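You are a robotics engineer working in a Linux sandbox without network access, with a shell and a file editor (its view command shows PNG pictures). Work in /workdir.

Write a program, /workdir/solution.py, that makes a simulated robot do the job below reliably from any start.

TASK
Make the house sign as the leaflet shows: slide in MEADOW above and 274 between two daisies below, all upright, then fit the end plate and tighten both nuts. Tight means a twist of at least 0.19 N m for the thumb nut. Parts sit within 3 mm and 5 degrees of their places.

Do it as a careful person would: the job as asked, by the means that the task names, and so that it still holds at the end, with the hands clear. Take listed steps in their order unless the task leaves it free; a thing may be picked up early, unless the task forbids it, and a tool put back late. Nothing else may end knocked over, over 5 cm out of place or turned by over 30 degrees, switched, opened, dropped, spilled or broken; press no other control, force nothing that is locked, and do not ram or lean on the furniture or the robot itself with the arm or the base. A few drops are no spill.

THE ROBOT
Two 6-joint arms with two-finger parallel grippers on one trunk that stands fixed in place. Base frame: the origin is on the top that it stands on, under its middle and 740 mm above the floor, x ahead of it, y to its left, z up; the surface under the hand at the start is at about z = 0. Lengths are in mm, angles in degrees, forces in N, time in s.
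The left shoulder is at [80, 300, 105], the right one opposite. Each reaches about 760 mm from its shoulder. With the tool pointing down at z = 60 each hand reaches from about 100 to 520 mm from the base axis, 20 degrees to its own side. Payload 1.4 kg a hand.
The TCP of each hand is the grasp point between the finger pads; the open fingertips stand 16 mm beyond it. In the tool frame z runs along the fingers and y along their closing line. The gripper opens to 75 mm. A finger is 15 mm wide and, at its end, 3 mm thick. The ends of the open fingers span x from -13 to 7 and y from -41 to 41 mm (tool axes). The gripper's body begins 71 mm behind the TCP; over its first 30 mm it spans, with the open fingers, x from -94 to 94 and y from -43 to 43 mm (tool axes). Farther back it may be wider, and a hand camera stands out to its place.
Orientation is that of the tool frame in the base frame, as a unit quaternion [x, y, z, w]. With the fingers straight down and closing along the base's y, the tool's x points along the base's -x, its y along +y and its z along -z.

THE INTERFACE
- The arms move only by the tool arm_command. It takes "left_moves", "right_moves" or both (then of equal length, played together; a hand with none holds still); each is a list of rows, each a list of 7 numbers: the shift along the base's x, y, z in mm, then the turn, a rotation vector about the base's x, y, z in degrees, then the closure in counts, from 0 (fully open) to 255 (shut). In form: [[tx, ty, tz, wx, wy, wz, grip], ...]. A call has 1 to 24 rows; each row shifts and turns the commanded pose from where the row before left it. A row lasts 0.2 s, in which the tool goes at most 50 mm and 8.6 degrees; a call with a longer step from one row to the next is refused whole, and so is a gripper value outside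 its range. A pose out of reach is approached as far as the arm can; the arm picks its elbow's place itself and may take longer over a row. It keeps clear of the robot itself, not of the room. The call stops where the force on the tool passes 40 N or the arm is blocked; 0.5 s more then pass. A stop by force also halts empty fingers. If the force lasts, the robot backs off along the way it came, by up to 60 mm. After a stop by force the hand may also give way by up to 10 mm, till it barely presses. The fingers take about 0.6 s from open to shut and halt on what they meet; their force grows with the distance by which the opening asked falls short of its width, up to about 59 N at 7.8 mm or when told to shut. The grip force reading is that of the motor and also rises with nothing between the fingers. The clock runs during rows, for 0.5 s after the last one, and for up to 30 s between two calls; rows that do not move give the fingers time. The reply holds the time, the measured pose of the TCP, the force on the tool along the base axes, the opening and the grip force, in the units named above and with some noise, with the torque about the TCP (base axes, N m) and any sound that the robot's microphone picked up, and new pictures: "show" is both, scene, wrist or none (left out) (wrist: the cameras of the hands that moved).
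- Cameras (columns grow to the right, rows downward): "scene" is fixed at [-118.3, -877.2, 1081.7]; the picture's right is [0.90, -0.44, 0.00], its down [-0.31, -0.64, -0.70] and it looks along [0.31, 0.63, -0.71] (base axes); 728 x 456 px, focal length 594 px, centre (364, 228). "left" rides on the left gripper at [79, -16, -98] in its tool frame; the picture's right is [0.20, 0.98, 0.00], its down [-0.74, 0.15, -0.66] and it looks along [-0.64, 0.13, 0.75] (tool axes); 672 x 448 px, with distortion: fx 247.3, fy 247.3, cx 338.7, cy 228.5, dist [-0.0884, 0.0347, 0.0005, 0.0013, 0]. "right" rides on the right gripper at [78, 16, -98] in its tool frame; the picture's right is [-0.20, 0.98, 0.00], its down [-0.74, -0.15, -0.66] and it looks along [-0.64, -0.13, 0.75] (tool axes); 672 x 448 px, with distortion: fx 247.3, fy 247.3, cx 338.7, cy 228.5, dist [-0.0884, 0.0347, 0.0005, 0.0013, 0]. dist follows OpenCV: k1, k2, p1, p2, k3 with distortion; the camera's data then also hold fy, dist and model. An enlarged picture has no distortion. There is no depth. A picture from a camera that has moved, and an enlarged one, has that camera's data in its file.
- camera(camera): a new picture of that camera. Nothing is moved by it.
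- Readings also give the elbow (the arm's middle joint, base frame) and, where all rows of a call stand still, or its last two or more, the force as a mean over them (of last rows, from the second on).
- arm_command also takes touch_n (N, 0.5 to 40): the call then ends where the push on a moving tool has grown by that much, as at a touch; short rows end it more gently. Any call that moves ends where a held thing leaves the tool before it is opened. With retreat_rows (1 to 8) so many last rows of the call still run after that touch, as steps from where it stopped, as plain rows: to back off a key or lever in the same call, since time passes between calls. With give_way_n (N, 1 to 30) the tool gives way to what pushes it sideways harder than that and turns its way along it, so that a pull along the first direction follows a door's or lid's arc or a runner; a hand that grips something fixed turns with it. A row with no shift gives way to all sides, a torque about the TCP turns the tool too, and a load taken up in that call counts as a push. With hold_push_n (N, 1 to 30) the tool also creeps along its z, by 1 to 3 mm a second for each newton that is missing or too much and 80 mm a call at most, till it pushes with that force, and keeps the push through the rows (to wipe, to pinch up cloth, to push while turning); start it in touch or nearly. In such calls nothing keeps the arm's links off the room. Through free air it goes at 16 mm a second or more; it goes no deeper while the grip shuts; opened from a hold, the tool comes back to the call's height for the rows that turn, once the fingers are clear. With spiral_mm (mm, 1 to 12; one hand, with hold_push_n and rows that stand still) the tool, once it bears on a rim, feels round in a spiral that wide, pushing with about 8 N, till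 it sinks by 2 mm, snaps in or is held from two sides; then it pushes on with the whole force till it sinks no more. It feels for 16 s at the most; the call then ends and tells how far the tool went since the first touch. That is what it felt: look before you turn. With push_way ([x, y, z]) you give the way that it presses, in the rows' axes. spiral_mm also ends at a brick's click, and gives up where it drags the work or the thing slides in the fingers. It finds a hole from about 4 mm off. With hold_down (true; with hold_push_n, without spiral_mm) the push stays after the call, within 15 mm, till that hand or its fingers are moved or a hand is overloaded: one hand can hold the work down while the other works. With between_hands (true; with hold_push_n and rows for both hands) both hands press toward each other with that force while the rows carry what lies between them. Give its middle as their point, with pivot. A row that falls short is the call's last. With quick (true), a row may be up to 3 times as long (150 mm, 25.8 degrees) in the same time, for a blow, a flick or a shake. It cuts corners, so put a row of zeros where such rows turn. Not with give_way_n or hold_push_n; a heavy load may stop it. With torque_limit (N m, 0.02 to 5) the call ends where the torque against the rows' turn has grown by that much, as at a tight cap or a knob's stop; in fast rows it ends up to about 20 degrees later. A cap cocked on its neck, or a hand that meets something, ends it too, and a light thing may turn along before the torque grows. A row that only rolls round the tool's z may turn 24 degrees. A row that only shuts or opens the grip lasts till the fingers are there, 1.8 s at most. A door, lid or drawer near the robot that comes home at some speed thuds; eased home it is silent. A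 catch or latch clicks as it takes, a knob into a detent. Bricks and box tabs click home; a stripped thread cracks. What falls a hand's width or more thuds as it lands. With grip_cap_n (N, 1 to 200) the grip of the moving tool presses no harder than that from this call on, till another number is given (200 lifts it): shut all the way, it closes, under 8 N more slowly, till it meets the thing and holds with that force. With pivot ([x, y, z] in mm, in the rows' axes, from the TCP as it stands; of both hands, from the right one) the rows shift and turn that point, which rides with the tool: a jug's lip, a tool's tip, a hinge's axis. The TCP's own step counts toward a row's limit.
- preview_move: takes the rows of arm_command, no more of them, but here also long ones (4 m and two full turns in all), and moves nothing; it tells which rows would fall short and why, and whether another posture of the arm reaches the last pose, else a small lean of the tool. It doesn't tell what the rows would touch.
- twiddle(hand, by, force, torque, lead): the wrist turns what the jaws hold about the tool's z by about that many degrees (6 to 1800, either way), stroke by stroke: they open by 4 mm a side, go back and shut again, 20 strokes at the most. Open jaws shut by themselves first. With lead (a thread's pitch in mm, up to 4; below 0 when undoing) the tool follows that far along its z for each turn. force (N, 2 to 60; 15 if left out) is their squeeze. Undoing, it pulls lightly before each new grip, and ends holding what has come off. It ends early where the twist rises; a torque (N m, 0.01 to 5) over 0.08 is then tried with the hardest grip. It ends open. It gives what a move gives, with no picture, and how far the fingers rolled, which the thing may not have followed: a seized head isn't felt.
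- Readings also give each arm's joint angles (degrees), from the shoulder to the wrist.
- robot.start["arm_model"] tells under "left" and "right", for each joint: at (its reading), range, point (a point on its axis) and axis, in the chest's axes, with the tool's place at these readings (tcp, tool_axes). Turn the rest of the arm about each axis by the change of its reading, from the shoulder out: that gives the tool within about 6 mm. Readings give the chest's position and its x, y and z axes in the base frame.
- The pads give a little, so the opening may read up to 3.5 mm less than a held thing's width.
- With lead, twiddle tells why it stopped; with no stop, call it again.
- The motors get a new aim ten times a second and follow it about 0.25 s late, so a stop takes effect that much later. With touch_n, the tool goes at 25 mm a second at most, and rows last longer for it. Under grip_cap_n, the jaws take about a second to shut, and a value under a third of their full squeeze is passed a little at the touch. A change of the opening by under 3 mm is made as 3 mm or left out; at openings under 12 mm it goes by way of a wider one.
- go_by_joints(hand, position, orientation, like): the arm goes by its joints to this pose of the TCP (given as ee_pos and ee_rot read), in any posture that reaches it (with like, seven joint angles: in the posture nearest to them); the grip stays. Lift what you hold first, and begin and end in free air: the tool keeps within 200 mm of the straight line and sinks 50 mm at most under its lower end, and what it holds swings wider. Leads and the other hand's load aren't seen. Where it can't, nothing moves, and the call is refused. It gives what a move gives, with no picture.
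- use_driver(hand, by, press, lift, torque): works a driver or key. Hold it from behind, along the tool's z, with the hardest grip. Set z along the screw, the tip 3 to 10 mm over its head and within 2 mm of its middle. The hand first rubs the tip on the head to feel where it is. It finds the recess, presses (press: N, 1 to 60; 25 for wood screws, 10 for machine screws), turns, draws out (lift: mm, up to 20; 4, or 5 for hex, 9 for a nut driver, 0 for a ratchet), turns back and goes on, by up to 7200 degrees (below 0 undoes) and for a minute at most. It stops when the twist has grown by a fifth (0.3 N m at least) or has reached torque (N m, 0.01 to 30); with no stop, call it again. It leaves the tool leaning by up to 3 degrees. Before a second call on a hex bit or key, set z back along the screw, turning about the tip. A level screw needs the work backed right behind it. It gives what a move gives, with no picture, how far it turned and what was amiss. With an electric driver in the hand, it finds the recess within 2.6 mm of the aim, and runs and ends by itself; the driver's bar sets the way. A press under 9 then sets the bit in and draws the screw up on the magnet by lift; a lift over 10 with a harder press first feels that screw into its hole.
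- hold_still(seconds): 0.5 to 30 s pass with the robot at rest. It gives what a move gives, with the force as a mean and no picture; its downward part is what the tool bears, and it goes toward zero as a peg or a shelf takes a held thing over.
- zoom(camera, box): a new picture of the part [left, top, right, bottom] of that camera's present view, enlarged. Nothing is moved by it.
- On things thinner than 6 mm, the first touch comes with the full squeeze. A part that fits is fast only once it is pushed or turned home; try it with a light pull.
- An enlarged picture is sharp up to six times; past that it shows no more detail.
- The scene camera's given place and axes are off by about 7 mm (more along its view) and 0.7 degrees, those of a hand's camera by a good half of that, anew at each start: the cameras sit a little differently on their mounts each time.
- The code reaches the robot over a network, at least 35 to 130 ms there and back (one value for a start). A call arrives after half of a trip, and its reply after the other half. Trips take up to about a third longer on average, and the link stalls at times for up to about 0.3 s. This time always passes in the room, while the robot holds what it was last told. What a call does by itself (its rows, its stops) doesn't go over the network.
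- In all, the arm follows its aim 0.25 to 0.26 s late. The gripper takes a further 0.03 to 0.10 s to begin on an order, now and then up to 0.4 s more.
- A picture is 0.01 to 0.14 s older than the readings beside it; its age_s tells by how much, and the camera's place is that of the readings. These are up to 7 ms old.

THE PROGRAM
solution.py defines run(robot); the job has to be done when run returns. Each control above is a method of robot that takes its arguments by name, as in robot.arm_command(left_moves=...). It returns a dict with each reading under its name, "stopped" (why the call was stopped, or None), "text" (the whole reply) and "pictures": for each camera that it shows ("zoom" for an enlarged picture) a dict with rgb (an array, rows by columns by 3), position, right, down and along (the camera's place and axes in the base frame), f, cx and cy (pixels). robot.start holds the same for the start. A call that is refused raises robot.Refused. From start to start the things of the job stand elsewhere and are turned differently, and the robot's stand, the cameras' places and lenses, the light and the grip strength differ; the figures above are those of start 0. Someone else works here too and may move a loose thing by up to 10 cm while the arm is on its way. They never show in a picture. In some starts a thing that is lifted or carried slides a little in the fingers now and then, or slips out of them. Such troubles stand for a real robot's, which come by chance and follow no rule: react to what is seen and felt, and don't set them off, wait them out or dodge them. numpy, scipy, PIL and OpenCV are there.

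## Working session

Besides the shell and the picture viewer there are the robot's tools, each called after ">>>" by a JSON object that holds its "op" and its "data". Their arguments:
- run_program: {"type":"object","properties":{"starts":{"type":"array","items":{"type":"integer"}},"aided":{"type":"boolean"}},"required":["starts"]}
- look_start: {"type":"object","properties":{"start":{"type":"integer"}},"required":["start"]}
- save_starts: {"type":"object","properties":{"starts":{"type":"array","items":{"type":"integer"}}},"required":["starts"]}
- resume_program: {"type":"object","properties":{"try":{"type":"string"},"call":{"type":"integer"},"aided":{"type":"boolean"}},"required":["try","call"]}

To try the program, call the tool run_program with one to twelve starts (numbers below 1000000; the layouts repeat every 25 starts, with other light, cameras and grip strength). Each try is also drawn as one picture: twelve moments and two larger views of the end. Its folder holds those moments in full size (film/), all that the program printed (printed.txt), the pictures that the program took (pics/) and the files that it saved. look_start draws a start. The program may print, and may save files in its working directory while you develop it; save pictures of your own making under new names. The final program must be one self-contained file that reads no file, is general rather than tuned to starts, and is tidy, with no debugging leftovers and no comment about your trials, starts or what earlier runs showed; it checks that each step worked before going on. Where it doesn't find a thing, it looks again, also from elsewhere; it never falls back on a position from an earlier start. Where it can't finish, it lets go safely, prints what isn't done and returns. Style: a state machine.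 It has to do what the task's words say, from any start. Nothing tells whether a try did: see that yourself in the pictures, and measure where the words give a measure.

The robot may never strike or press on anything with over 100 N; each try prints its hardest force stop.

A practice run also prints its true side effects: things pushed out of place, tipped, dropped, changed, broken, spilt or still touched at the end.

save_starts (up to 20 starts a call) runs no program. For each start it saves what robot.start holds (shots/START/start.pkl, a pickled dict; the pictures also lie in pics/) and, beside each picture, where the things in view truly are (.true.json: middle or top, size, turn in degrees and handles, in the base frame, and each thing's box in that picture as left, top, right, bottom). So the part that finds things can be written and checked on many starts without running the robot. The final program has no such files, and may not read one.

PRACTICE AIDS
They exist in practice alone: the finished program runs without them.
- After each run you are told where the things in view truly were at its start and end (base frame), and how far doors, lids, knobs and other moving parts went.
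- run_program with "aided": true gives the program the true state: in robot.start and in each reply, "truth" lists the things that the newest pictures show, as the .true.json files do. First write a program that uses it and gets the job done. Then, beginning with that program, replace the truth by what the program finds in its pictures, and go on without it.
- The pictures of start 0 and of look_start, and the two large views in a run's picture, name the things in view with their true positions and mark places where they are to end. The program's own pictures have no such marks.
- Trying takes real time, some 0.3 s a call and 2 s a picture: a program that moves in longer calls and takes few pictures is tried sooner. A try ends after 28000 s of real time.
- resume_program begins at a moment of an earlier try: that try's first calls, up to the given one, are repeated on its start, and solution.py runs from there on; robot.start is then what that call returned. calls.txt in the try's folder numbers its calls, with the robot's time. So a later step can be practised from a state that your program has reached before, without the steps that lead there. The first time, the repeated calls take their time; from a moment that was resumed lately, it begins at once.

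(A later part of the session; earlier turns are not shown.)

```bash
cd /workdir; cat src/g_plan.py
```

```text
# ---------------------------------------------------------------- planning

TRAVEL = 54.0
LEANS = (-30, -15, 0, 15, 30, 41)
REGRASP, MOST_HAZARD = 3.0, 22.0
PAD, NO_LOAD = np.array([0, 0, 12.0]), np.zeros((0, 3))
NUT_GAP, NUT_TIPS, ARC_STEP = 39.0, RAIL_TOP + PLATE_THICK + 4, 7.5
HAND_BULK = np.vstack([grid((-94, -55, -15, 14), (-43, 0, 43), (-71,)), grid((-94, -44, 6), (-43, 43), (-110,)),
                       grid((55, 97), (-32, 32), (-80, -118)), grid((-84, -4), (-40, 40), (-165, -225))])

LINK_BULK = {2: grid((-28,), (-33, 33), (100, 170, 245)), 3: np.vstack([grid((-36, 36), (-36, 36), (0, 74)), (-88, 0, 76)])}

# The robot keeps balls (middle, radius) on a moving arm out of capsules (two ends, radius) around the rest of it.
FINGER_BALLS = np.array([(-2, 0, 8, 2), (2, 8, -30, 1), (-31, 3, -25, 6), (-81, 14, -62, 9), (-7, 12, -62, 11)])
PALM_BALLS = np.array([(-79, 23, -75, 13), (-39, 6, -86, 29), (-5, 33, -75, 2)])
CAMERA_BALLS = np.array([(89, -17, -113, 6), (86, -28, -109, 1), (37, -12, -108, 2), (-46, 0, -142, 24)])
LINK_BALLS = {2: np.array([(-60, 0, 130, 29)]), 3: np.array([(-59, 0, 76, 31), (21, 0, 53, 25), (-7, 0, 10, 44)])}
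MAST = ((-11, 0, 6, 5, 0, 26, 58), (-5, 0, 33, -1, 0, 81, 41), (3, 0, 84, -117, 0, 426, 27))
FOOT = ((-1, 92, -62, -1, -92, -62, 32), (21, 84, -61, 21, -84, -61, 31))
LIMBS = {0: (15, 23, -4, 15, -23, -4, 43), 1: (9, 0, -5, -16, 0, 262, 46), 2: (-55, 0, 0, -60, 0, 260, 60),
         6: (-20, 0, -200, 0, 0, -60, 130)}


def hand_points(gap):
    racks = grid((-92,), np.linspace(-1, 1, 5) * (gap / 2 + 22), (-49,))
    return np.vstack([finger_hull(1, gap), finger_hull(-1, gap), racks, HAND_BULK])


def clearance(arm, links, others, gap):
    """Least distance between an arm and the rest of the robot, from the poses of both arms' links."""
    half = np.vstack([FINGER_BALLS + (0, gap / 2, 0, 0), PALM_BALLS])
    groups = {6: np.vstack([half, half * (1, -1, 1, 1), CAMERA_BALLS * (1, arm.side, 1, 1)]), **LINK_BALLS}
    middles = np.concatenate([apply(links[k], balls[:, :3]) for k, balls in groups.items()], -2)
    radii = np.concatenate([balls[:, 3] for balls in groups.values()])

    def distance(T, capsule, count=None):
        start, end = np.split(apply(T, np.reshape(capsule[:6], (2, 3))), 2, -2)
        offsets, axis = middles[..., :count, :] - start, end - start
        along = np.clip(offsets @ np.swapaxes(axis, -1, -2) / length(axis)[..., None] ** 2, 0, 1)
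        return (length(offsets - along * axis) - radii[:count]).min(-1) - capsule[6]
    feet = [shift(*np.reshape(chain[0], (-1, 4, 4))[0, :3, 3]) for chain in (links, others)]
    return np.min([distance(np.eye(4), capsule) for capsule in MAST]
                  + [distance(T, capsule) for T in feet for capsule in FOOT]
                  + [distance(others[k], capsule) for k, capsule in LIMBS.items()]
                  + [distance(links[k], LIMBS[k], len(groups[6])) for k in (0, 1)], 0)


def hover(T):
    """The pose raised so that it can be carried over all the parts."""
    return shift(z=max(TRAVEL - T[2, 3], 28)) @ T


def lead_in(pull):
    """From where a fingertip comes down on a thing that it is to drag: from the side that the pull goes to."""
    return 40 * pull / length(pull)[..., None] + TRAVEL * Z


class Step:
    """One part of the job: where it is laid in the frame, and where it ends."""

    def __init__(self, label, laid, final=None, last=False):
        self.label, self.laid, self.final, self.last = label, laid, laid if final is None else final, last

    def __str__(self):
        return {"plate": "the end plate", "nut": "a thumb nut"}.get(self.label, f"the {self.label} tile")

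    def on_track(self, T):
        """Whether a pose in the frame lies on the way from where the thing is laid to where it ends."""
        nearest = np.clip(T[:3, 3], *np.sort([self.laid[:3, 3], self.final[:3, 3]], 0))
        turned = wrap(yaw_of(T), SYMMETRY.get(self.label, 360))
        return (np.abs(T[:3, 3] - nearest) < (9, 5, 6)).all() and abs(turned) < 8 and tilt_of(T) < 9


def leaflet_steps():
    steps = []
    for y, row in ((CHANNEL_Y, "MEADOW"), (-CHANNEL_Y, ("daisy", "2", "7", "4", "daisy"))):
        for k, label in enumerate(row):
            final = shift(WIDTHS[label] * (k + 0.5) - CHANNEL_END, y, FLOOR)
            steps.append(Step(label, shift(CHANNEL_END + 4.7 + WIDTHS[label] / 2, y, FLOOR), final, k == len(row) - 1))
    steps.append(Step("plate", shift(STUD_X, 0, RAIL_TOP)))
    return steps + [Step("nut", shift(STUD_X, y, STUD_TOP), shift(STUD_X, y, RAIL_TOP + PLATE_THICK))
                    for y in (STUD_Y, -STUD_Y)]


class Grip:
    """A way for one arm to hold a thing: `hold` is the tool's pose in the thing's frame.

    The steepest lean is for reaching far; it takes the thing by its near end."""

    def __init__(self, arm, label, side, lean):
        self.arm, self.label, self.lean, self.steep, self.tries = arm, label, lean, lean > 30, 0
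        across = side % 180 == 90
        sizes = {"nut": (2 * NUT_RADIUS, 0), "plate": (14, 50)}.get(label) or (WIDTHS[label], TILE_LENGTH)
        self.width, extent = sizes if across or label == "nut" else sizes[::-1]
        self.gap = min(self.width + 16, OPEN)
        off_centre = self.steep * max(extent / 2 - 13, 0)
        self.hold = turn(2, side) @ shift(-off_centre) @ upright(0, lean) @ shift(*-PAD)
        self.level = {"nut": 4.5, "plate": PLATE_THICK + 2.5}.get(label, 2.0)
        self.hold[2, 3] += self.level - self.tips()
        self.fits_frame = (across or label == "nut") and -15 <= lean <= 30
        self.cost = 0.6 * (lean / 30) ** 2 + 0.5 * (lean < -15)

    def tips(self):
        """Height of the fingertips over the thing's underside."""
        return apply(self.hold, finger_hull(1, self.width))[:, 2].min()

    def holds(self):
        """Whether the shut fingers stand as far apart as the thing is wide."""
        return -5 < self.arm.gap - self.width < 2


class Pusher(Grip):
    """The shut fingers behind a tile: `hold` is the tool's pose from the foot of the tile's rear edge."""

    def __init__(self, arm, side, lean):
        super().__init__(arm, "M", side, lean)
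        self.width = self.gap = 0
        sections = np.vstack([finger_hull(1, 0), finger_hull(-1, 0)]).reshape(2, -1, 4, 3)
        ends = apply(self.hold, np.linspace(sections[:, 0], sections[:, 1], 17).reshape(-1, 3))
        low = ends[ends[:, 2] < TILE_THICK - 1]
        front = low[low[:, 0] < low[:, 0].min() + 0.5].mean(0)
        self.hold = shift(-front[0], -front[1], 1) @ self.hold
        overhang = front[0] - ends[ends[:, 2] < TILE_THICK + 7, 0].min()
        self.fits_frame = overhang < 6
        self.cost += 0.2 * overhang + 0.6 * (side % 180 != 90)


def grips(arms, label):
    sides = {"nut": range(0, 360, 30), "plate": (90, 270)}.get(label, range(0, 360, 90))
    return [Grip(arm, label, side, lean) for arm in arms for side in sides for lean in LEANS]


class Planner:
    """Chooses grips, places to put a thing down for a new grip, views, and ways through the air."""

    def __init__(self, world):
        self.world, self.shunned, self.parks = world, [], {}

    def hazard(self, arm, q, gap, load=NO_LOAD):
        """How badly the arm crowds the room and the robot itself, both as the motors read it and as it truly is."""
        other = next(other for other in self.world.arms if other is not arm)
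        links, park, room = arm.links(q), self.parks.get(other, other.q), self.world.room
        free = np.minimum(clearance(arm, arm.chain(q), other.chain(park), gap), clearance(arm, links, other.links(park), gap) + 10)
        cost = (np.clip(12 - free, 0, None) / 3) ** 2
        if room:
            hand = apply(links[-1], np.vstack([hand_points(gap), load]))
            limbs = [apply(links[k], bulk) for k, bulk in LINK_BULK.items()]
            cost += 0.3 * room.intrusion(hand) + (room.collision(np.concatenate([hand, *limbs], -2)) / 18) ** 2
        return cost

    def effort(self, arm, tools, gap, lift=TRAVEL):
        """How awkward it is to work at tool poses and `lift` mm over them; infinite out of reach."""
        q = arm.solve(np.stack([tools, shift(z=lift) @ tools]))
        slack = np.minimum(q - JOINT_LOW, JOINT_HIGH - q).min(0)
        cost = 2 * (np.clip(1 - slack / (10, 10, 12, 4, 10, 12), 0, None) ** 2).sum(-1) + 0.3 * (q[0, ..., 5] / 116) ** 2
        cost = np.array(cost + 0.05 * np.clip(-q[..., 1].min(0) - 10, 0, None))
        reached = ~np.isnan(cost)
        if reached.any():
            hazard = self.hazard(arm, q[:, reached], gap).max(0)
            cost[reached] += np.where(hazard < MOST_HAZARD, hazard, np.inf)
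        for who, T in self.shunned:
            alike = (apart(tools, T) < 45) & (np.abs(tools - T)[..., :3, :3].max((-1, -2)) < 0.2)
            cost += 4 * alike * (who is arm)
        return np.where(np.isnan(cost), np.inf, cost)

    def crowding(self, tools, gap, mark):
        """How deep the hand would reach into the other things, with a margin that grows away from the fingertips."""
        hand, depth = hand_points(gap), np.zeros(np.shape(tools)[:-2])
        hand = hand[apply(tools, hand)[..., 2].reshape(-1, len(hand)).min(0) < STUD_TOP]
        margins = (4 + 0.2 * (TIP - hand[:, 2]))[:, None, None] * (1, 1, 0)
        for other in self.world.marks:
            near = inside(other, tools, 130)
            if other is not mark and near.any():
                local, boxes = apply(inv(other.pose) @ tools[near], hand)[..., None, :], SHAPES[other.label].boxes
                within = np.minimum(local - boxes[:, 0] + 99 * Z, boxes[:, 1] - local) + margins
                depth[near] += within.min(-1).max((-1, -2), initial=0)
        return depth

    # -- taking and laying

    def spots(self, label, own):
        """Poses on the bare table where a thing can be put down with room for the fingers."""
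        half, others = SHAPES[label].half, (mark for mark in self.world.marks if mark is not own)
        leeway = distance_to(np.any([~self.world.room.bare, *(footprint(m.pose, SHAPES[m.label].half) for m in others)], 0))
        spine = grid((0,), np.linspace(-1, 1, 5) * (half[1] - half[0]), (0,))
        places, kept = shift(*grid(np.arange(100, 700, 25), np.arange(-700, 701, 25)).T), []
        for yaw in np.arange(0, SYMMETRY.get(label, 360), 30):
            free = (leeway[cells(apply(places @ turn(2, yaw), spine))] > 1.4 * half[0] + 24).all(1)
            while free.any():
                kept.append(places[free.argmax()] @ turn(2, yaw))
                free &= apart(places, kept[-1]) > 60
        return np.reshape(kept, (-1, 4, 4))

    def at_frame(self, grip, places):
        """Effort of working with a grip at poses in the frame; over a nut the hand should be upright, its camera on the frame's side."""
        tools = places @ grip.hold
        cost = self.effort(grip.arm, self.world.frame.pose @ tools, min(grip.gap, grip.width + 12), TRAVEL - FLOOR) + grip.cost
        if grip.label == "nut":
            cost += (length((tools @ shift(-60))[..., :2, 3] - (100, 0)) / 80) ** 2 + abs(grip.lean) / 4
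        return cost if grip.fits_frame else cost + np.inf

    def laying(self, step, grip):
        """Effort of laying the thing in the frame with a grip, and the best pose for it there."""
        turns = {"nut": np.arange(0, 360, 30), "plate": (0, 180)}.get(step.label, (0,))
        places = step.laid @ turn(2, np.array(turns))
        cost = self.at_frame(grip, places)
        return cost.min(), places[cost.argmin()]

    def relays(self, step, choices, direct, own):
        """Places for a new grip, the effort that remains from each, and that which remains with each grip."""
        spots = self.spots(step.label, own)
        table = self.taking(choices, spots, own) + [[2 * grip.steep] for grip in choices]
        onward = direct
        for _ in range(3):
            rest = REGRASP + (table + onward[:, None]).min(0)
            onward = np.minimum(direct, (table + rest).min(1, initial=np.inf))
        return spots, rest, onward

    def taking(self, choices, places, own, lift=TRAVEL):
        """Effort of taking a thing at places with each of some grips; `own` is its mark."""
        return np.array([self.effort(grip.arm, places @ grip.hold, grip.gap, lift) + grip.cost
                         + 0.8 * self.crowding(places @ grip.hold, grip.gap, own) for grip in choices])

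    def choose_grip(self, step, mark):
        """The best grip on a thing where it lies, and the whole effort of the step with it."""
        choices = grips(self.world.arms, step.label)
        for grip in choices:
            grip.gap -= 6 * isinstance(mark, Perch)
        taking = self.taking(choices, mark.pose, mark, hover(mark.pose)[2, 3] - mark.pose[2, 3])
        onward = np.array([self.laying(step, grip)[0] for grip in choices])
        if (taking + onward).min() > taking.min() + onward.min() + REGRASP:
            onward = self.relays(step, choices, onward, mark)[2]
        return choices[(taking + onward).argmin()], (taking + onward).min()

    def choose_place(self, step, grip):
        """Where to take a held thing: (True, pose in the frame) or (False, pose on the table)."""
        choices = grips(self.world.arms, step.label)
        direct = np.array([self.laying(step, choice)[0] for choice in choices])
        cost, place = self.laying(step, grip)
        if cost < direct.min() + REGRASP:
            return True, place
        spots, rest, _ = self.relays(step, choices, direct, None)
        here = self.taking([grip], spots, None)[0] + apart(spots, grip.arm.tool()) / 600
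        total = here + np.minimum(rest, 1000)
        if not np.isfinite(min(cost, total.min(initial=np.inf))):
            raise Setback(f"there is no place to take {step} to")
        return (True, place) if cost <= total.min(initial=np.inf) else (False, spots[total.argmin()])

    def touching(self, mark, arm, gap):
        """The least effort of setting a fingertip on a thing's top and the grip for it, by a random search that narrows."""
        shape, hand, chance = SHAPES[mark.label], hand_points(gap), np.random.default_rng(0)
        draws = chance.uniform(-1, 1, (16000, 5))
        for spread in 0.3 * 0.8 ** np.arange(14):
            headings, leans, rolls = (draws[:, :3] * (180, 25, 120) + (0, 35, 0)).T
            spots, slants = draws[:, 3:] * (shape.half - 8), upright(headings, leans) @ turn(2, rolls)
            tops = np.max([high[2] * (np.abs(spots) < high[:2] + 3).all(1) for _, high in shape.boxes], 0)
            holds = shift(*spots.T, tops) @ slants @ shift(-2, np.sign(slants[:, 2, 1]) * (gap / 2 + 1), -TIP)
            headroom = apply(mark.pose @ holds, hand[hand[:, 2] < -30])[..., 2].min(1)
            cost = self.effort(arm, mark.pose @ holds, gap, 10) + self.crowding(mark.pose @ holds, gap, mark) + leans / 30
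            cost += length(spots - (12 - shape.half.min()) * turn(2, headings)[:, :2, 0]) / 15 + gap / 40
            cost += np.where(headroom > 0, np.clip(22 - headroom, 0, None) / 3, np.inf)
            steps = np.linspace(0, spread, 25)[:, None, None] * chance.normal(size=(25, 20, 5))
            draws = np.clip(draws[cost.argsort()[:20]] + steps, -1, 1).reshape(-1, 5)
        grip = Grip(arm, mark.label, 0, 0)
        grip.hold, grip.gap = holds[cost.argmin()], gap
        note("touch", arm.name, gap, cost.min(), *(v[cost.argmin()] for v in (wrap(headings + yaw_of(mark.pose)), leans, rolls, spots, headroom)))
        return cost.min(), grip

    def choose_drag(self, mark):
        """For a thing too far off or too cramped to grip well: a fingertip on its top, and a pull that frees it."""
        arms, shape, choices = self.world.arms, SHAPES[mark.label], grips(self.world.arms, mark.label)
        taking = self.taking(choices, mark.pose, mark).min()
        if taking < 5:
            return None
        cost, grip = min((self.touching(mark, arm, gap) for arm in arms for gap in (0, OPEN)), key=lambda plan: plan[0])
        if not cost < taking:
            return None
        fingers = (mark.pose @ grip.hold)[:2, 2]
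        bearings, spans = grid(range(-105, 106, 7), range(40, 221, 20)).T
        pulls = -spans[:, None] * turn(2, np.degrees(np.arctan2(*fingers[::-1])) + bearings)[:, :3, 0]
        trails = shift(*np.moveaxis(np.linspace(0, pulls, 9)[1:], -1, 0)) @ mark.pose
        cost = np.minimum(self.taking(choices, trails[-1], mark).min(0), 12 + apart(trails[-1], shift(*grip.arm.base)) / 50)
        cost += spans / 120 + (bearings / 100) ** 2 + self.effort(grip.arm, trails @ grip.hold, grip.gap, 10).max(0)
        for share in (0.3, 1):
            cost += self.effort(grip.arm, shift(*share * lead_in(pulls).T) @ mark.pose @ grip.hold, grip.gap, 0) / 2
        cost += 3 * self.world.room.intrusion(apply(trails, shape.hull(8))).max(0)
        for other in self.world.marks:
            met = inside(other, trails, length(shape.half)) & (other is not mark)
            cost += 6 * (met.mean(0) + met[-1])
        return (grip, pulls[cost.argmin()]) if np.isfinite(cost.min()) else None

    # -- working on a thing in the frame

    def handler(self, label, *places):
        """The grip for looking at a thing at poses in the frame, and for pushing or turning it there."""
        arms, foot = self.world.arms, self.world.frame.pose @ shift(*places[0][:2, 3])
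        arcs = {arm: len(self.arc(arm, foot)) if label == "nut" else 99 for arm in arms}
        pushers = (Pusher(arm, side, lean) for arm in arms for side in range(0, 360, 30) for lean in (-15, 0, 15, 30))

        def cost(grip):
            change = np.abs(grip.arm.solve(self.world.frame.pose @ places[0] @ grip.hold) - grip.arm.q).max()
            return self.at_frame(grip, np.array(places)).max() + np.nan_to_num(change) / 150 + 120 / (arcs[grip.arm] + 1)
        return min((grip for grip in (pushers if label in WIDTHS else grips(arms, label)) if grip.fits_frame), key=cost)

    def arc(self, arm, foot):
        """A long clockwise run of tool poses with the fingers around the nut on a stud; they lean if that gains room."""
        choices = [Grip(arm, "nut", 0, lean) for lean in (0, 15, 30, -15)]
        holds = np.array([shift(z=NUT_TIPS - grip.level) @ grip.hold for grip in choices])
        tools = shift(*foot[:3, 3]) @ turn(2, -np.arange(0, 720, ARC_STEP)) @ holds[:, None]
        cost = self.effort(arm, tools, NUT_GAP, 0) + self.world.room.intrusion(apply(tools, hand_points(NUT_GAP)))
        runs = [(row, list(run)) for row, free in enumerate(cost < cost.min() + 2)
                for good, run in itertools.groupby(range(len(free)), key=free.item) if good]
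        row, run = max(runs, key=lambda entry: min(len(entry[1]), 14) + len(entry[1]) / 50 - 2 * entry[0], default=(0, []))
        return tools[row, run]

    # -- searching and travelling

    def vantages(self, near):
        """Arms, tool poses and the places they look at: a given place from several sides, then all the table."""
        room, places = self.world.room, grid(np.arange(60, 850, 140), np.arange(-840, 841, 140))
        places = places[(distance_to(room.table) < 30)[cells(places)] & (room.afar[cells(places)] < 150)]
        places = sorted(places, key=lambda place: length(place - near))
        yaws, leans = grid(range(0, 360, 30), (0, 20, 40)).T
        used = collections.defaultdict(float)
        for place in [near] * 2 + places[:6] + [near] + places[6:] + places:
            tools = shift(*place) @ upright(yaws, leans) @ shift(18, 0, -110)
            efforts = np.array([self.effort(arm, tools, OPEN, 0) for arm in self.world.arms])
            costs = np.where(efforts < 3.5, efforts + leans / 40 + used[tuple(place)], np.inf)
            which, best = np.unravel_index(costs.argmin(), costs.shape)
            used[tuple(place)] += 3 * (np.abs(wrap(yaws - yaws[best])) < 80)
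            if np.isfinite(costs.min()):
                yield self.world.arms[which], tools[best], place

    def routes(self, arm, ends):
        """Postures to pass between two others: none, drawn in toward the arm's foot, swung aside, or raised."""
        tools, outward = arm.tool(ends), turn(2, ends[:, 0])[:, :3, 0]
        radii = ((tools[:, :3, 3] - arm.base) * outward).sum(1)
        yield []
        for radius in (360, 280, 200):
            yield arm.solve(shift(*(outward * (radius - radii)[:, None]).T) @ tools)
        for swung in (ends + (swing, 0, 0, 0, 0, 0) for swing in (-15, 15, -30, 30)):
            yield from (swung[:1], swung[1:], swung)
        yield arm.solve(shift(z=120) @ tools)

    def way(self, arm, goal, gap, load):
        """A path to a posture that keeps the arm and its load off the table and away from tall things."""
        points, ends = np.vstack([hand_points(gap), load]), np.array([arm.q, goal])
        low = min(apply(arm.tool(ends), points)[..., 2].min(), TRAVEL)
        best = np.inf, None, None
        for route in self.routes(arm, ends):
            path = arm.sweep([q for q in route if not np.isnan(q).any()] + [goal])
            trace = arm.tool(path)
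            raised = arm.solve(shift(z=np.clip(low - apply(trace, points)[..., 2].min(1), 0, None)) @ trace)
            path = np.where(np.isnan(raised), path, raised)
            risk = self.hazard(arm, path, gap, load)
            risk += np.clip(low - 6 - apply(arm.tool(path), points)[..., 2].min(1), 0, None)
            best = min(best, (risk.sum() + 0.08 * len(path), risk.max(), path), key=lambda entry: entry[0])
            if risk.sum() < 0.5:
                break
        if best[1] > self.hazard(arm, ends, gap, load).max() + 20:
            raise Blocked(f"the {arm.name} arm has no free way")
        return best[2]
```

```bash
cd /workdir; cat src/h_work.py src/b_arm.py
```

```text
# ---------------------------------------------------------------- moves and measurements that the states share

LOOKOUT = np.array([0, 5, 78, 86, 0, 0.0])
HAND_BOXES = ([0, 0, 360, 240], [312, 0, 672, 240])
LOOSE, HELD, LAID = range(3)


def lookout(arm, azimuth, roll=0):
    """A high posture; its azimuth and roll count away from the other arm."""
    return LOOKOUT + arm.side * np.array([azimuth, 0, 0, 0, 0, roll])


class Worker:
    """The robot at one step of the job, whose thing lies LOOSE, is HELD, or has been LAID in the frame.

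    `seen` is the frame's pose as the working arm last saw it, and `rest` the laid thing's pose in the frame."""

    def __init__(self, robot):
        self.robot, self.world = robot, World(robot)
        self.planner = Planner(self.world)
        self.steps, self.done, self.stage = leaflet_steps(), [], LOOSE
        self.grip = self.aim = self.seen = self.rest = None
        self.misses = 0

    @property
    def step(self):
        return self.steps[0]

    @property
    def arm(self):
        return self.grip.arm

    def load(self, arm):
        """Corners of what an arm holds, in its tool frame."""
        holds = self.stage == HELD and arm is self.arm
        return apply(inv(self.grip.hold), SHAPES[self.grip.label].hull()) if holds else NO_LOAD

    def lose(self, T):
        """The step's thing has to be sought, first around a pose."""
        self.stage, self.world.last_seen[self.step.label] = LOOSE, T

    def under_lips(self, T):
        """How far the front corners of the step's thing at a pose reach under the lips; far below 0 where they can't."""
        local = inv(self.world.frame.pose) @ T
        hull = apply(local, SHAPES[self.step.label].hull())
        front = hull[hull[:, 0].argsort()[:4]]
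        in_line = apart(local, shift(0, self.step.laid[1, 3])) < 160 and abs(local[1, 3] - self.step.laid[1, 3]) < 8
        return CHANNEL_END - front[:, 0] - 1000 * (self.step.label not in WIDTHS or not in_line or front[:, 2].max() > LIP_TOP + 2)

    # -- moving

    def go(self, arm, posture, gap=None):
        """Through the air to a posture; fingers that are to narrow do so first, those that are to open last."""
        arm.regain_step()
        gap = arm.gap if gap is None else gap
        if np.abs(posture - arm.q).max() > 1.5:
            if gap < arm.gap - 3:
                arm.want_gap(gap)
            arm.follow(self.planner.way(arm, posture, min(gap, arm.gap), self.load(arm)))
            arm.regain_step()
        if abs(gap - arm.gap) > 4 and not len(self.load(arm)):
            arm.set_gap(gap)

    def travel(self, arm, tool, gap=None):
        """Park the other arm and take this one to a pose in free air."""
        self.aim = None
        for other in self.world.arms:
            if other is not arm:
                self.go(other, self.planner.parks[other])
        self.aim, posture = (arm, tool), arm.solve(tool)
        if np.isnan(posture).any():
            raise Blocked(f"a pose is beyond the {arm.name} arm's reach")
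        self.go(arm, posture, gap)

    def rise(self, arm):
        """Straight up, until the fingertips and their load are clear of all the parts."""
        tool = arm.tool()
        lift = TRAVEL - apply(tool, np.vstack([hand_points(arm.gap), self.load(arm)]))[:, 2].min()
        path = arm.solve(shift(z=np.linspace(0, lift, 6)[1:]) @ tool)
        if lift > 3 and not np.isnan(path).all():
            arm.follow(path[~np.isnan(path[:, 0])], free=False)

    def lower(self, tool, pace):
        """Straight down to a pose, unless something is in the way; the height that is left."""
        arm = self.arm
        for height in np.arange(0, max(arm.miss(tool)[0][2] - 4, 1), 18)[::-1]:
            arm.follow(arm.straight(shift(z=height) @ tool, pace), free=False)
            if arm.miss(tool)[0][2] > height + 5:
                break
        note("lowered", *arm.miss(tool), arm.reply[arm.name + "_wrist_force"])
        return arm.miss(tool)[0][2]

    def pinch(self):
        self.arm.set_gap(0)
        note("gap", self.arm.gap, self.grip.width)
        if not self.grip.holds():
            raise Setback(f"the fingers missed {self.step}")

    def release(self, stage, by=9):
        self.arm.set_gap(self.grip.width + by)
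        self.stage = stage
        self.rise(self.arm)

    def thread_on(self, place):
        """Lower the held thing from a pose on the studs' tips until it has slid onto them, feeling round if it catches."""
        arm, tool = self.arm, place @ self.grip.hold
        arm.settle(shift(z=3) @ tool, within=0.6)
        note("over", *arm.miss(shift(z=3) @ tool))
        for radius in (0, 2, 3.5):
            if radius:
                angles = np.radians(np.linspace(0, 720, 23))
                reach, sway = radius * np.sin(angles / 4) ** 0.3, 8 if self.grip.label == "nut" else 1.2
                path = arm.solve(place @ shift(reach * np.cos(angles), reach * np.sin(angles), -4)
                                 @ turn(2, sway * np.sin(1.5 * angles)) @ self.grip.hold)
                arm.follow(np.vstack([arm.q, path[~np.isnan(path[:, 0])]]), free=False)
            if self.lower(shift(z=-8) @ tool, pace=2) < 5:
                return
        raise Setback(f"{self.step} does not go onto the studs")

    # -- looking

    def clear_air(self, arm, posture):
        return not self.world.room or self.planner.hazard(arm, posture, OPEN) < 3.5

    def scan(self, arm, bearings):
        """Whole and enlarged views from lookouts at some azimuths and rolls, as far as the air is clear."""
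        wide, close = [], []
        for posture in (lookout(arm, *bearing) for bearing in bearings):
            if not self.clear_air(arm, posture):
                break
            self.go(arm, posture, OPEN)
            wide.append(self.world.look(arm))
            close += [self.world.look(arm, part) for part in HAND_BOXES]
        self.go(arm, self.planner.parks[arm])
        return wide, close

    def close_up(self, T, margin):
        """An enlarged view of the step's thing at a pose, or at several."""
        return self.world.close_up(self.arm, apply(T, SHAPES[self.step.label].hull(margin)).reshape(-1, 3))

    def measure_hold(self):
        """Find how the thing now sits in the fingers; the view of it and of what lies below, or None."""
        grip, arm = self.grip, self.arm
        view = self.close_up(arm.tool() @ inv(grip.hold), 30 if grip.label == "nut" else 15)
        fit = fit_held(view, grip.label, grip.hold, arm.mount)
        note("hold", view, [fit], fit and untwist(grip.hold @ arm.mount @ fit.in_camera))
        if fit:
            grip.hold = inv(arm.mount @ fit.in_camera)
            grip.fits_frame &= -0.5 < grip.tips() < grip.level + 4.5 and abs(tilt_of(grip.hold) - 180 + abs(grip.lean)) < 12
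            return view

    def measure_frame(self, T):
        """Look at the frame's open end, leaving out the step's thing at the pose T and the nuts that are on."""
        world, frame = self.world, self.world.frame
        view = world.close_up(self.arm, apply(frame.pose, corners(box(40, 170, -90, 90, 0, 45))))
        others = [frame.pose @ step.final for step in self.done if step.label == "nut"]
        view = view.without([apply(place, SHAPES[self.step.label].hull(3)) for place in [T, *others]])
        fit = fit_slab(view, frame.label, inv(view.camera) @ frame.pose, STEADY, thorough=True)
        note("frame", view, [fit], fit and untwist(inv(frame.pose @ shift(131)) @ fit.pose @ shift(131)))
        if not fit or not frame.matches(fit.pose, 8):
            world.retire(frame)
        if not fit:
            raise Blocked("the frame is not seen where it was")
        self.seen = fit.pose
        world.record(fit, 8)
        world.calibrate(1)

    def line_up(self):
        """Measure the held thing and the frame below it from one pose; the view of the thing."""
        view = self.measure_hold()
        self.grip.tries += 1
        if not view or not self.grip.fits_frame:
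            self.grip.fits_frame = False
            raise (Setback if view else Blocked)(f"{self.step} does not sit well in the hand")
        self.measure_frame(self.arm.tool() @ inv(self.grip.hold))
        return view

    def inspect(self, spread, *work):
        """Measure how the thing lies in the frame, with a hand that can also get to the poses `work`."""
        label = self.step.label
        self.grip = self.planner.handler(label, levelled(self.rest), *work)
        self.travel(self.arm, hover(self.world.frame.pose @ levelled(self.rest)) @ self.grip.hold, self.grip.gap)
        self.measure_frame(self.world.frame.pose @ self.rest)
        view = self.close_up(self.seen @ np.array([self.rest, self.step.laid]), 15)
        if spread is IN_CHANNEL:
            view = view.without(apply(self.seen, corners(box(-106, 106, a - 1, b + 1, LIP_TOP - 3.5, LIP_TOP))) for a, b in LIPS)
            fit = fit_in_channel(view, label, self.seen @ self.rest)
        else:
            spreads = (spread, LYING_FLAT) if spread is ON_STUDS else (spread,)
            fits = filter(None, (fit_known(view, label, self.seen @ self.rest, each) for each in spreads))
            fit = max(fits, key=lambda fit: fit.share, default=None)
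        note("inspect", view, [fit], fit and untwist(inv(self.seen) @ fit.pose), self.arm.name, self.grip.lean)
        if not fit:
            self.misses += 1
            if self.misses % 2 == 0:
                self.lose(self.seen @ self.rest)
            raise Blocked(f"{self.step} is not seen in the frame")
        self.rest, self.misses = inv(self.seen) @ fit.pose, 0


# ---------------------------------------------------------------- arms

# Joints: azimuth, shoulder, elbow, wrist pitch, wrist yaw, roll.
JOINT_AXES = (2, 1, 1, 1, 0, 2)
JOINT_OFFSETS = ((20, 0, 0), (0, 0, 264), (-60, 0, 245), (0, 0, 74.1), (0, 0, 0))
TCP_OFFSET = np.array([44, 0, 166.2])
JOINT_LOW = np.array([-125, -80, 26, -86, -80, -116.0])
JOINT_HIGH = np.array([125, 112, 172, 86.5, 80, 116.0])
JOINT_MIDDLE = np.array([0, 25, 80, 70, 0, 0.0])
LINK_MASSES = ((1, (0, 0, 132), 1.4), (2, (-55, 0, 125), 1.0), (3, (0, 0, 50), 0.45),
               (4, (0, 0, 10), 0.4), (5, (10, 0, 70), 0.8))
FRICTION = np.array([0.17, 0.35, 0.42, 0.27, 0.2, 0.2])
OPEN, TIP = 75.0, 16.0


class Arm:
    """One arm: its kinematics, what is learnt about its errors, and its moves.

    Joint vectors q are always as the motors read them. `error` holds, for each joint, a zero
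    offset, a gain and a flex under gravity, and then small twists of the tool and of the foot.
    """

    ERROR_MEAN = np.r_[[0] * 6, [0] * 6, 0, 0, 0, 1.0, 0.3, 0.3, [0] * 6, 0, 0, 0, 0, -0.7, 0]
    ERROR_SPREAD = np.r_[0.6, 1.2, 1.5, 2.5, 2, 2.5, 0.4, 1.2, 1, 1.5, 1.5, 0.3, 0.01, 0.3, 0.5, 1, 1, 0.5,
                         1.2, 1.2, 1.2, 0.3, 0.3, 0.3, 12, 3, 2, 0.3, 0.5, 0.01]

    def __init__(self, robot, name):
        self.robot, self.name = robot, name
        model = robot.start["arm_model"][name]
        self.side = 1 if name == "left" else -1
        self.axis_sign = np.sign(model["axis"][0][2])
        self.base = np.round(np.add(robot.start["chest position"], [*model["point"][0][:2], 0]))
        self.error = self.ERROR_MEAN.copy()
        self.mount = nominal_mount(self.side)
        self.drag = np.c_[np.zeros(6), FRICTION, np.zeros((6, 2))]
        self.drag_cov = np.tile(np.diag([0.35, 0.09, 0.08, 0.02]) ** 2, (6, 1, 1))
        self.closure = 0
        self.read(robot.start)
        self.command, self.in_step = self.chain(self.q)[-1], False

    # -- kinematics

    def chain(self, q):
        """Poses of the six links and of the TCP."""
        links = [shift(*self.base) @ turn(2, q[..., 0])]
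        for j, offset in enumerate(JOINT_OFFSETS, 1):
            links.append(links[-1] @ shift(*offset) @ turn(JOINT_AXES[j], q[..., j]))
        return links + [links[-1] @ shift(*TCP_OFFSET)]

    def angles(self, T):
        """Joint angles of the ideal arm for TCP poses; NaN where they are out of reach."""
        wrist = T[..., :3, 3] - T[..., :3, :3] @ TCP_OFFSET - self.base
        azimuth = np.degrees(np.arctan2(wrist[..., 1], wrist[..., 0]))
        local = turn(2, -azimuth) @ T
        yaw = -np.degrees(np.arcsin(np.clip(local[..., 1, 2], -1, 1)))
        pitch = np.arctan2(local[..., 0, 2], local[..., 2, 2])
        out = length(wrist[..., :2]) - JOINT_OFFSETS[0][0] - JOINT_OFFSETS[3][2] * np.sin(pitch)
        up = wrist[..., 2] - JOINT_OFFSETS[3][2] * np.cos(pitch)
        upper, fore = length(np.array(JOINT_OFFSETS[1:3]))
        cosine = (out ** 2 + up ** 2 - upper ** 2 - fore ** 2) / (2 * upper * fore)
        bend = np.arccos(np.where(np.abs(cosine) <= 1, cosine, np.nan))
        shoulder = np.degrees(np.arctan2(out, up) - np.arctan2(fore * np.sin(bend), upper + fore * cosine))
        elbow = np.degrees(bend + np.arctan2(-JOINT_OFFSETS[2][0], JOINT_OFFSETS[2][2]))
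        pitch = np.degrees(pitch)
        roll = yaw_of(turn(0, -yaw) @ turn(1, -pitch) @ local)
        return np.stack([azimuth, shoulder, elbow, wrap(pitch - shoulder - elbow), yaw, roll], -1)

    def gravity(self, q):
        """Torque of gravity on each joint, N m."""
        links, torque = self.chain(q), np.zeros(np.shape(q))
        for link, centre, mass in LINK_MASSES:
            point = links[link][..., :3, :3] @ centre + links[link][..., :3, 3]
            for j in range(1, link + 1):
                axis, lever = links[j][..., :3, JOINT_AXES[j]], point - links[j][..., :3, 3]
                torque[..., j] += (axis[..., 1] * lever[..., 0] - axis[..., 0] * lever[..., 1]) * mass * 9.81e-3
        return torque

    def error_terms(self, q):
        return np.stack([np.ones(np.shape(q)), np.radians(q - JOINT_MIDDLE), self.gravity(q)], -2)

    def deviation(self, q):
        return (self.error_terms(q) * self.error[:18].reshape(3, 6)).sum(-2)

    def footing(self):
        return shift(*self.base) @ twist(self.error[24:]) @ shift(*-self.base)

    def links(self, q):
        """True poses of the six links and of the TCP."""
        footing = self.footing()
        return [footing @ link for link in self.chain(q + self.deviation(q))]

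    def tool(self, q=None):
        """True pose of the TCP."""
        q = self.q if q is None else q
        return self.footing() @ self.chain(q + self.deviation(q))[-1] @ twist(self.error[18:24])

    def solve(self, T):
        """Joint readings at which the TCP truly has the pose T; NaN beyond the joints' limits."""
        ideal = self.angles(inv(self.footing()) @ T @ inv(twist(self.error[18:24])))
        q = ideal - self.deviation(ideal - self.deviation(ideal))
        return np.where(((q >= JOINT_LOW) & (q <= JOINT_HIGH)).all(-1, keepdims=True), q, np.nan)

    # -- readings

    def read(self, reply):
        """Take the joint angles from a reply, refined by the finer reading of the TCP's place."""
        r, s = reply[self.name + "_joint angles"], self.axis_sign
        q = np.array([s * r[0], r[1], r[3], r[4], s * (r[5] - 90), s * r[6]])
        places = self.chain(q + np.r_[np.zeros((1, 6)), 0.01 * np.eye(6)])[-1][:, :3, 3]
        J = (places[1:] - places[0]).T / 0.01
        self.q = q + J.T @ np.linalg.solve(J @ J.T + 3 * np.eye(3), reply[self.name + "_ee_pos"] - places[0])
        self.gap = reply[self.name + "_finger_gap"]
        self.reply = reply

    # -- joint friction: how far the command has to lead a joint

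    def drag_terms(self, q, heading):
        torque = self.gravity(q)
        return np.stack([np.ones(np.shape(q)), heading, torque, heading * np.abs(torque)], -1)

    def lead(self, q, heading):
        return (self.drag_terms(q, heading) * self.drag).sum(-1)

    def learn_drag(self, before, heading):
        """Kalman update from a free move that began at `before` and ended along `heading`."""
        travel = self.q - before
        terms, lag = self.drag_terms(self.q, heading), self.angles(self.command) - self.q
        self.drag_cov[:, 0, 0] += 0.025 ** 2 + (0.0012 * length(travel)) ** 2
        self.drag_cov[:, 1, 1] += 0.008 ** 2
        for j in np.flatnonzero(np.abs(heading) == 1):
            surprise = lag[j] - terms[j] @ self.drag[j]
            if travel[j] * heading[j] > 0.04 or surprise * heading[j] > 0:
                spread = self.drag_cov[j] @ terms[j]
                gain = spread / (terms[j] @ spread + 0.14 ** 2)
                self.drag[j] += gain * np.clip(surprise, -0.6, 0.6)
                self.drag_cov[j] -= np.outer(gain, spread)

    # -- moves

    def rows(self, aims, quick):
        """Rows that lead the commanded pose through joint aims, and the pose each one ends in."""
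        rows, ends, T = [], [], self.command
        for a, b in zip([self.angles(T), *aims], aims):
            step = untwist(inv(self.chain(a)[-1]) @ self.chain(b)[-1])
            count = int(max(length(step[:3]) / 46, length(step[3:]) / 8.1) / (3 if quick else 1)) + 1
            for goal in self.chain(np.linspace(a, b, count + 1)[1:])[-1]:
                move = np.round(goal[:3, 3] - T[:3, 3], 1)
                spin = np.round(Rotation.from_matrix(goal[:3, :3] @ T[:3, :3].T).as_rotvec(degrees=True), 1)
                T = pose(Rotation.from_rotvec(spin, degrees=True).as_matrix() @ T[:3, :3], T[:3, 3] + move)
                rows.append([*move.tolist(), *spin.tolist(), self.closure])
                ends.append(T)
        return rows, ends

    def call(self, rows, **options):
        self.read(self.robot.arm_command(**{self.name + "_moves": rows}, **options))
        why = self.reply["stopped"] or ("a move fell short" if "short" in self.reply["text"] else None)
        if why:
            self.lose_step()
            raise (Resisted if "torque grew" in why else Blocked)(f"the {self.name} arm stopped: {why}")

    def lose_step(self):
        """The commanded pose is no longer known exactly."""
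        self.command, self.in_step = self.chain(self.q + self.lead(self.q, np.zeros(6)))[-1], False

    def regain_step(self):
        """In free air, set the commanded pose anew where it is; close to its body the robot may refuse that."""
        if self.in_step:
            return
        position = np.round(self.command[:3, 3], 1)
        orientation = np.round(Rotation.from_matrix(self.command[:3, :3]).as_quat(), 4)
        with contextlib.suppress(self.robot.Refused):
            self.read(self.robot.go_by_joints(hand=self.name, position=position.tolist(), orientation=orientation.tolist()))
            self.command, self.in_step = pose(Rotation.from_quat(orientation).as_matrix(), position), True

    def follow(self, path, free=True, **options):
        """Move through joint readings, leading each joint by its friction."""
        before = self.q
        steps = np.diff([before, *path], axis=0)
        headings = np.clip(steps * len(path) / 0.15, -1, 1)
        aims = np.clip(path + self.lead(path, headings), JOINT_LOW - 1, JOINT_HIGH + 1)
        rows, ends = self.rows(aims, options.get("quick"))
        for first in range(0, len(rows), 24):
            self.call(rows[first:first + 24], **options)
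            self.command = ends[first:first + 24][-1]
        if free and self.in_step:
            self.learn_drag(before, headings[-1] * (np.abs(headings[len(path) // 2:].mean(0)) == 1))

    def sweep(self, postures):
        """Joint-space path through postures, slowing toward its end."""
        path = [self.q]
        for goal in postures:
            trial = self.chain(np.linspace(path[-1], goal, 21))[-1]
            turns = Rotation.from_matrix(np.swapaxes(trial[:-1, :3, :3], 1, 2) @ trial[1:, :3, :3]).magnitude()
            pace = max(length(np.diff(trial[:, :3, 3], axis=0)).max() / 40, np.degrees(turns.max()) / 7.3)
            path += list(np.linspace(path[-1], goal, int(20 * pace) + 2)[1:])
        return np.array(path[1:-1] + [path[-1] + share * (path[-2] - path[-1]) for share in (0.4, 0.12, 0)])

    def straight(self, goal, pace=12.0):
        """Joint readings along a straight line of the TCP, at most `pace` mm a row."""
        start = self.tool()
        way = untwist(inv(start) @ goal)
        count = max(int(max(length(way[:3]) / pace, length(way[3:]) / 5)) + 1, 3)
        path = self.solve(np.array([start @ twist(way * share) for share in np.arange(1, count + 1) / count]))
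        if np.isnan(path[-1]).any():
            raise Blocked(f"a pose is beyond the {self.name} arm's reach")
        return path[~np.isnan(path[:, 0])]

    def miss(self, goal):
        """How far the TCP is from a pose: shift along the base's axes and angle."""
        T = self.tool()
        return T[:3, 3] - goal[:3, 3], length(untwist(inv(goal) @ T)[3:])

    def settle(self, goal, within=0.7, tries=5):
        """Go straight to a pose in free air, correcting until the readings agree."""
        for _ in range(tries):
            offset, angle = self.miss(goal)
            if length(offset) < within and angle < 0.5 * within:
                break
            self.follow(self.straight(goal))

    def want_gap(self, gap):
        """The fingers go to this opening with the next rows."""
        self.closure = int(round(np.clip(255 * (1 - gap / OPEN), 0, 255)))

    def set_gap(self, gap, **options):
        self.want_gap(gap)
        self.call([[0, 0, 0, 0, 0, 0, self.closure]], **options)


def nominal_mount(side):
    """Pose of a hand camera (x right, y down, z along the view) in its tool frame."""
    return shift(78.7, -16.4 * side, -97.8) @ turn(2, 90 - 11.7 * side) @ turn(0, -41.03)


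def upright(yaw, lean=0.0):
    """Tool pointing down, its camera toward -x at yaw 0, the fingers leaning away from the camera."""
    return turn(2, yaw) @ turn(1, 180 - np.asarray(lean))
```

```bash
cd /workdir; sed -n 270,290p src/e_find.py; sed -n 1,60p src/f_world.py; cat src/a_math.py; cat dev/tail.py
```

```text
    for finger, lines in FINGER_OUTLINES.items():
        for line, outward, step in zip(lines, (finger * Y, -finger * Y, Z), (1.2, 1.2, 0.23)):
            points = (np.array(line) + OPEN / 2 * Y) * (1, finger, 1)
            edges += [segment(a, b, outward, step) for a, b in zip(points, points[1:])]
    edges, expected = np.vstack(edges) * np.tile((1, side, 1), 3), inv(nominal_mount(side))
    nudges = grid(range(-10, 11), range(-9, 10), range(-10, 11, 2)) @ expected[:3, :3]
    normals = 2 * view.edge_normals(expected, edges[::3])[1]
    uv = view.pixels(apply(expected, edges[::3, :3] + nudges[:, None]))
    brightness = cv2.GaussianBlur(view.colour[..., 0], (0, 0), 1)
    contrast = np.clip(view.sample(brightness, uv + normals) - view.sample(brightness, uv - normals), -0.3, 0.5)
    fit = view.fit(expected, [(lambda eye: edges, reach, BRIGHTNESS) for reach in (4, 3, 2, 2)],
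                   (10, 10, 10, 0.3, 0.3, 0.3), start=expected @ shift(*nudges[contrast.mean(1).argmax()]))
    return inv(fit.in_camera) if fit.share > 0.8 else None


def hide_hand(view, mount, gap):
    for side in (1, -1):
        hull = finger_hull(side, gap)
        view.hide(apply(inv(mount), (hull[:, None] + grid((-1.5, 1.5), (-2, 2), (1,))).reshape(-1, 3)))
    view.hide(apply(inv(mount), corners(box(-90, 14, -60, 60, -100, -58))))


# ---------------------------------------------------------------- what is known of the table

SYMMETRY = {"plate": 180, "nut": 0.001}
CELL = 5.0
MAP_X, MAP_Y = np.arange(-150, 850, CELL), np.arange(-900, 900, CELL)


def motions(T):
    """The six small motions of a frame, as rows of shift, spin and a point on the spin's axis."""
    return np.c_[np.kron(np.eye(2), T[:3, :3].T), np.tile(T[:3, 3], (6, 1))]


def felt_at(T, rows):
    """The twists that such motions give to a pose, as columns."""
    shifts = rows[:, :3] + np.cross(np.radians(rows[:, 3:6]), T[:3, 3] - rows[:, 6:])
    return np.c_[shifts @ T[:3, :3], rows[:, 3:6] @ T[:3, :3]].T


class HandEye:
    """A hand camera at the moment of one picture."""
    UNSTEADY = np.array([1, 1, 1, 0.2, 0.2, 0.2])

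    def __init__(self, arm):
        self.owner, self.q, self.terms, self.known_for = arm, arm.q, arm.error_terms(arm.q), None

    def camera(self):
        arm = self.owner
        if self.known_for is not arm.error:
            links = arm.footing() @ arm.chain(self.q + (self.terms * arm.error[:18].reshape(3, 6)).sum(0))
            tool = links[-1] @ twist(arm.error[18:24])
            joints = np.tile([motions(link)[3 + axis] for link, axis in zip(links, JOINT_AXES)], (3, 1))
            joints[:, 3:6] *= self.terms.reshape(18, 1)
            self.motions = np.vstack([joints, motions(tool), motions(shift(*arm.base))])
            self.pose, self.known_for = tool @ arm.mount, arm.error
        return self.pose


class SceneEye:
    """The fixed camera, with the error of its given pose."""
    UNSTEADY = np.array([1, 1, 3, 0.05, 0.05, 0.05])
    ERROR_MEAN, ERROR_SPREAD = np.zeros(6), np.array([6, 6, 12, 0.6, 0.6, 0.6])

    def __init__(self, picture):
        axes = Rotation.from_matrix(np.c_[picture["right"], picture["down"], picture["along"]]).as_matrix()
        self.given, self.error, self.owner = pose(axes, picture["position"]), np.zeros(6), self
        self.motions = motions(self.given)

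    def camera(self):
        return self.given @ twist(self.error)


class Mark:
    """A thing at one place of rest, with the fits that show it there."""

    def __init__(self, label, T):
        self.label, self.pose, self.sightings = label, flat(T[0, 3], T[1, 3], yaw_of(T)), []

    def facing(self, T):
"""Assemble the house sign: MEADOW above, daisy-2-7-4-daisy below, end plate, two thumb nuts.

Lengths are in mm and angles in degrees; poses are 4x4 matrices. A thing's own frame has its origin
in the middle of its underside and z upward. The job runs as a state machine (class Job).
"""
import collections
import contextlib
import copy
import functools
import itertools

import cv2
import numpy as np
from scipy import ndimage
from scipy.spatial.transform import Rotation

X, Y, Z = np.eye(3)


class Setback(Exception):
    """A step did not work; the state machine recovers and tries again."""


class Blocked(Setback):
    """A pose is of no use: the arm can't get there, or its camera can't see from there."""


class Resisted(Setback):
    """A turn has ended at its torque limit."""


# ---------------------------------------------------------------- poses

def turn(axis, degrees):
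    """Rotation about the x (0), y (1) or z (2) axis; takes arrays of angles."""
    angle = np.radians(degrees)
    T = np.tile(np.eye(4), np.shape(angle) + (1, 1))
    i, j = (axis + 1) % 3, (axis + 2) % 3
    T[..., i, i] = T[..., j, j] = np.cos(angle)
    T[..., j, i] = np.sin(angle)
    T[..., i, j] = -np.sin(angle)
    return T


def shift(x=0.0, y=0.0, z=0.0):
    offset = np.stack(np.broadcast_arrays(x, y, z), -1)
    T = np.tile(np.eye(4), offset.shape[:-1] + (1, 1))
    T[..., :3, 3] = offset
    return T


def pose(R, position):
    T = np.eye(4)
    T[:3, :3], T[:3, 3] = R, position
    return T


def flat(x, y, yaw, z=0.0):
    return shift(x, y, z) @ turn(2, yaw)


def inv(T):
    return np.linalg.inv(T)


def apply(T, points):
    """Transform points (n, 3) by a pose or by a stack of poses."""
    points = np.asarray(points, float)
    origin = T[..., :3, 3] if T.ndim == 2 else T[..., None, :3, 3]
    return points @ np.swapaxes(T[..., :3, :3], -1, -2) + origin


def twist(x):
    return pose(Rotation.from_rotvec(x[3:], degrees=True).as_matrix(), x[:3])


def untwist(T):
    return np.r_[T[:3, 3], Rotation.from_matrix(T[:3, :3]).as_rotvec(degrees=True)]


def yaw_of(T):
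    return np.degrees(np.arctan2(T[..., 1, 0], T[..., 0, 0]))


def tilt_of(T):
    return np.degrees(np.arccos(np.clip(T[..., 2, 2], -1, 1)))


def levelled(T):
    return flat(T[0, 3], T[1, 3], yaw_of(T), T[2, 3])


def wrap(degrees, period=360):
    return (degrees + period / 2) % period - period / 2


def length(v):
    return np.linalg.norm(v, axis=-1)


def apart(A, B):
    """Distance in plan between two poses."""
    return length(A[..., :2, 3] - B[..., :2, 3])


def grid(*axes):
    return np.array(list(itertools.product(*axes)), float)
import sys,os,time; sys.path.insert(0,'/workdir/dev')
from harness import Tap
_log=[None,None,0]
def note(*words):
    out=[]
    for i,w in enumerate(words):
        if isinstance(w,View):
            im=cv2.resize(w.rgb[:,:,::-1],None,fx=1.5,fy=1.5,interpolation=cv2.INTER_CUBIC)
            for f in words[i+1]:
                if f and f.detail:
                    for p,g in zip(w.pixels(apply(f.in_camera,f.detail[0][:,:3])),f.detail[2]): cv2.circle(im,tuple(int(x) for x in ((p+.5)*1.5-.5)*8),7,(0,255,0) if g else (0,0,255),-1,cv2.LINE_AA,3)
            _log[2]+=1; name=f'v{_log[2]:03d}_{words[0]}.jpg'; os.makedirs('dbg',exist_ok=True); cv2.imwrite('dbg/'+name,im); out.append(name[:4])
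        elif isinstance(w,list) and all(isinstance(f,Fit) or f is None for f in w): out+=[f'{f.share:.2f}/{f.count}' if f else 'None' for f in w]
        elif isinstance(w,(float,np.floating)): out.append(f'{w:.2f}')
        else: out.append(str(w))
    if words[0]=='--': out.append(f'#{_log[1].count} {time.time()-_t0:.0f}s')
    print(*out,file=_log[0],flush=True)
_t0=time.time()
import pickle,json
class _P(pickle.Pickler):
    def persistent_id(s,o): return 'robot' if o is _log[1] else ('cls',o.__name__) if isinstance(o,type) and globals().get(o.__name__) is o and o.__module__==Job.__module__ else None
class _U(pickle.Unpickler):
    def persistent_load(s,p): return _log[1] if p=='robot' else globals()[p[1]]
_advance=Job.advance
def _save(self):
    for a in self.world.arms: a.reply={k:v for k,v in a.reply.items() if k!='pictures'}
    with open(f'state_{_log[1].count}.pkl','wb') as f: _P(f).dump(self)
def advance(self):
    r=_advance(self)
    if len(self.steps) in DEV.get('forget',{}).get(os.path.basename(os.getcwd()).split('start')[-1],()): self.world.retire(self.world.frame)
    if len(self.steps)<=3 or DEV.get('all'): _save(self)
    return r
Job.advance=advance
_survey=Job.survey
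def survey(self):
    r=_survey(self); _save(self); note('rss',resource.getrusage(resource.RUSAGE_SELF).ru_maxrss//1024)
    return None if DEV.get('survey') else r
import resource
_dm=World.draw_map
def draw_map(self,views,labels):
    _dm(self,views,labels)
    if len(labels)>1 and type(_log[1]).__name__=='Tap':
        out=dict(views=[dict(pic=dict(rgb=v.rgb,f=v.focal[0],fy=v.focal[1],cx=v.centre[0]+.5,cy=v.centre[1]+.5,dist=v.distortion),free=np.packbits(v.free),camera=v.camera,scene=v.eye is self.scene) for v in views],
                 marks=[(k.label,k.pose) for k in self.marks],counts=[len(k.sightings) for k in self.marks],errors=[a.error for a in self.arms],mounts=[a.mount for a in self.arms],start=dict(_log[1].start))
        pickle.dump(out,open('/workdir/tmp/room/'+os.path.basename(os.getcwd())+'.pkl','wb'))
World.draw_map=draw_map
Job.survey=survey
DEV=json.load(open('/workdir/dev/cfg.json'))
def run(robot):
    np.set_printoptions(precision=1,suppress=True,linewidth=160); cv2.setNumThreads(1)
    _log[0]=open('log.txt','w'); _log[1]=robot=robot if type(robot).__name__=='Replay' else Tap(robot)
    if DEV.get('state'):
        job=_U(open('/workdir/runs/'+DEV['state'],'rb')).load(); robot.count=int(DEV['state'].split('_')[-1][:-4])
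        experiment(job) if "experiment" in globals() else job.run(job.choose)
    else:
        job=Job(robot); job.run(job.survey)
```

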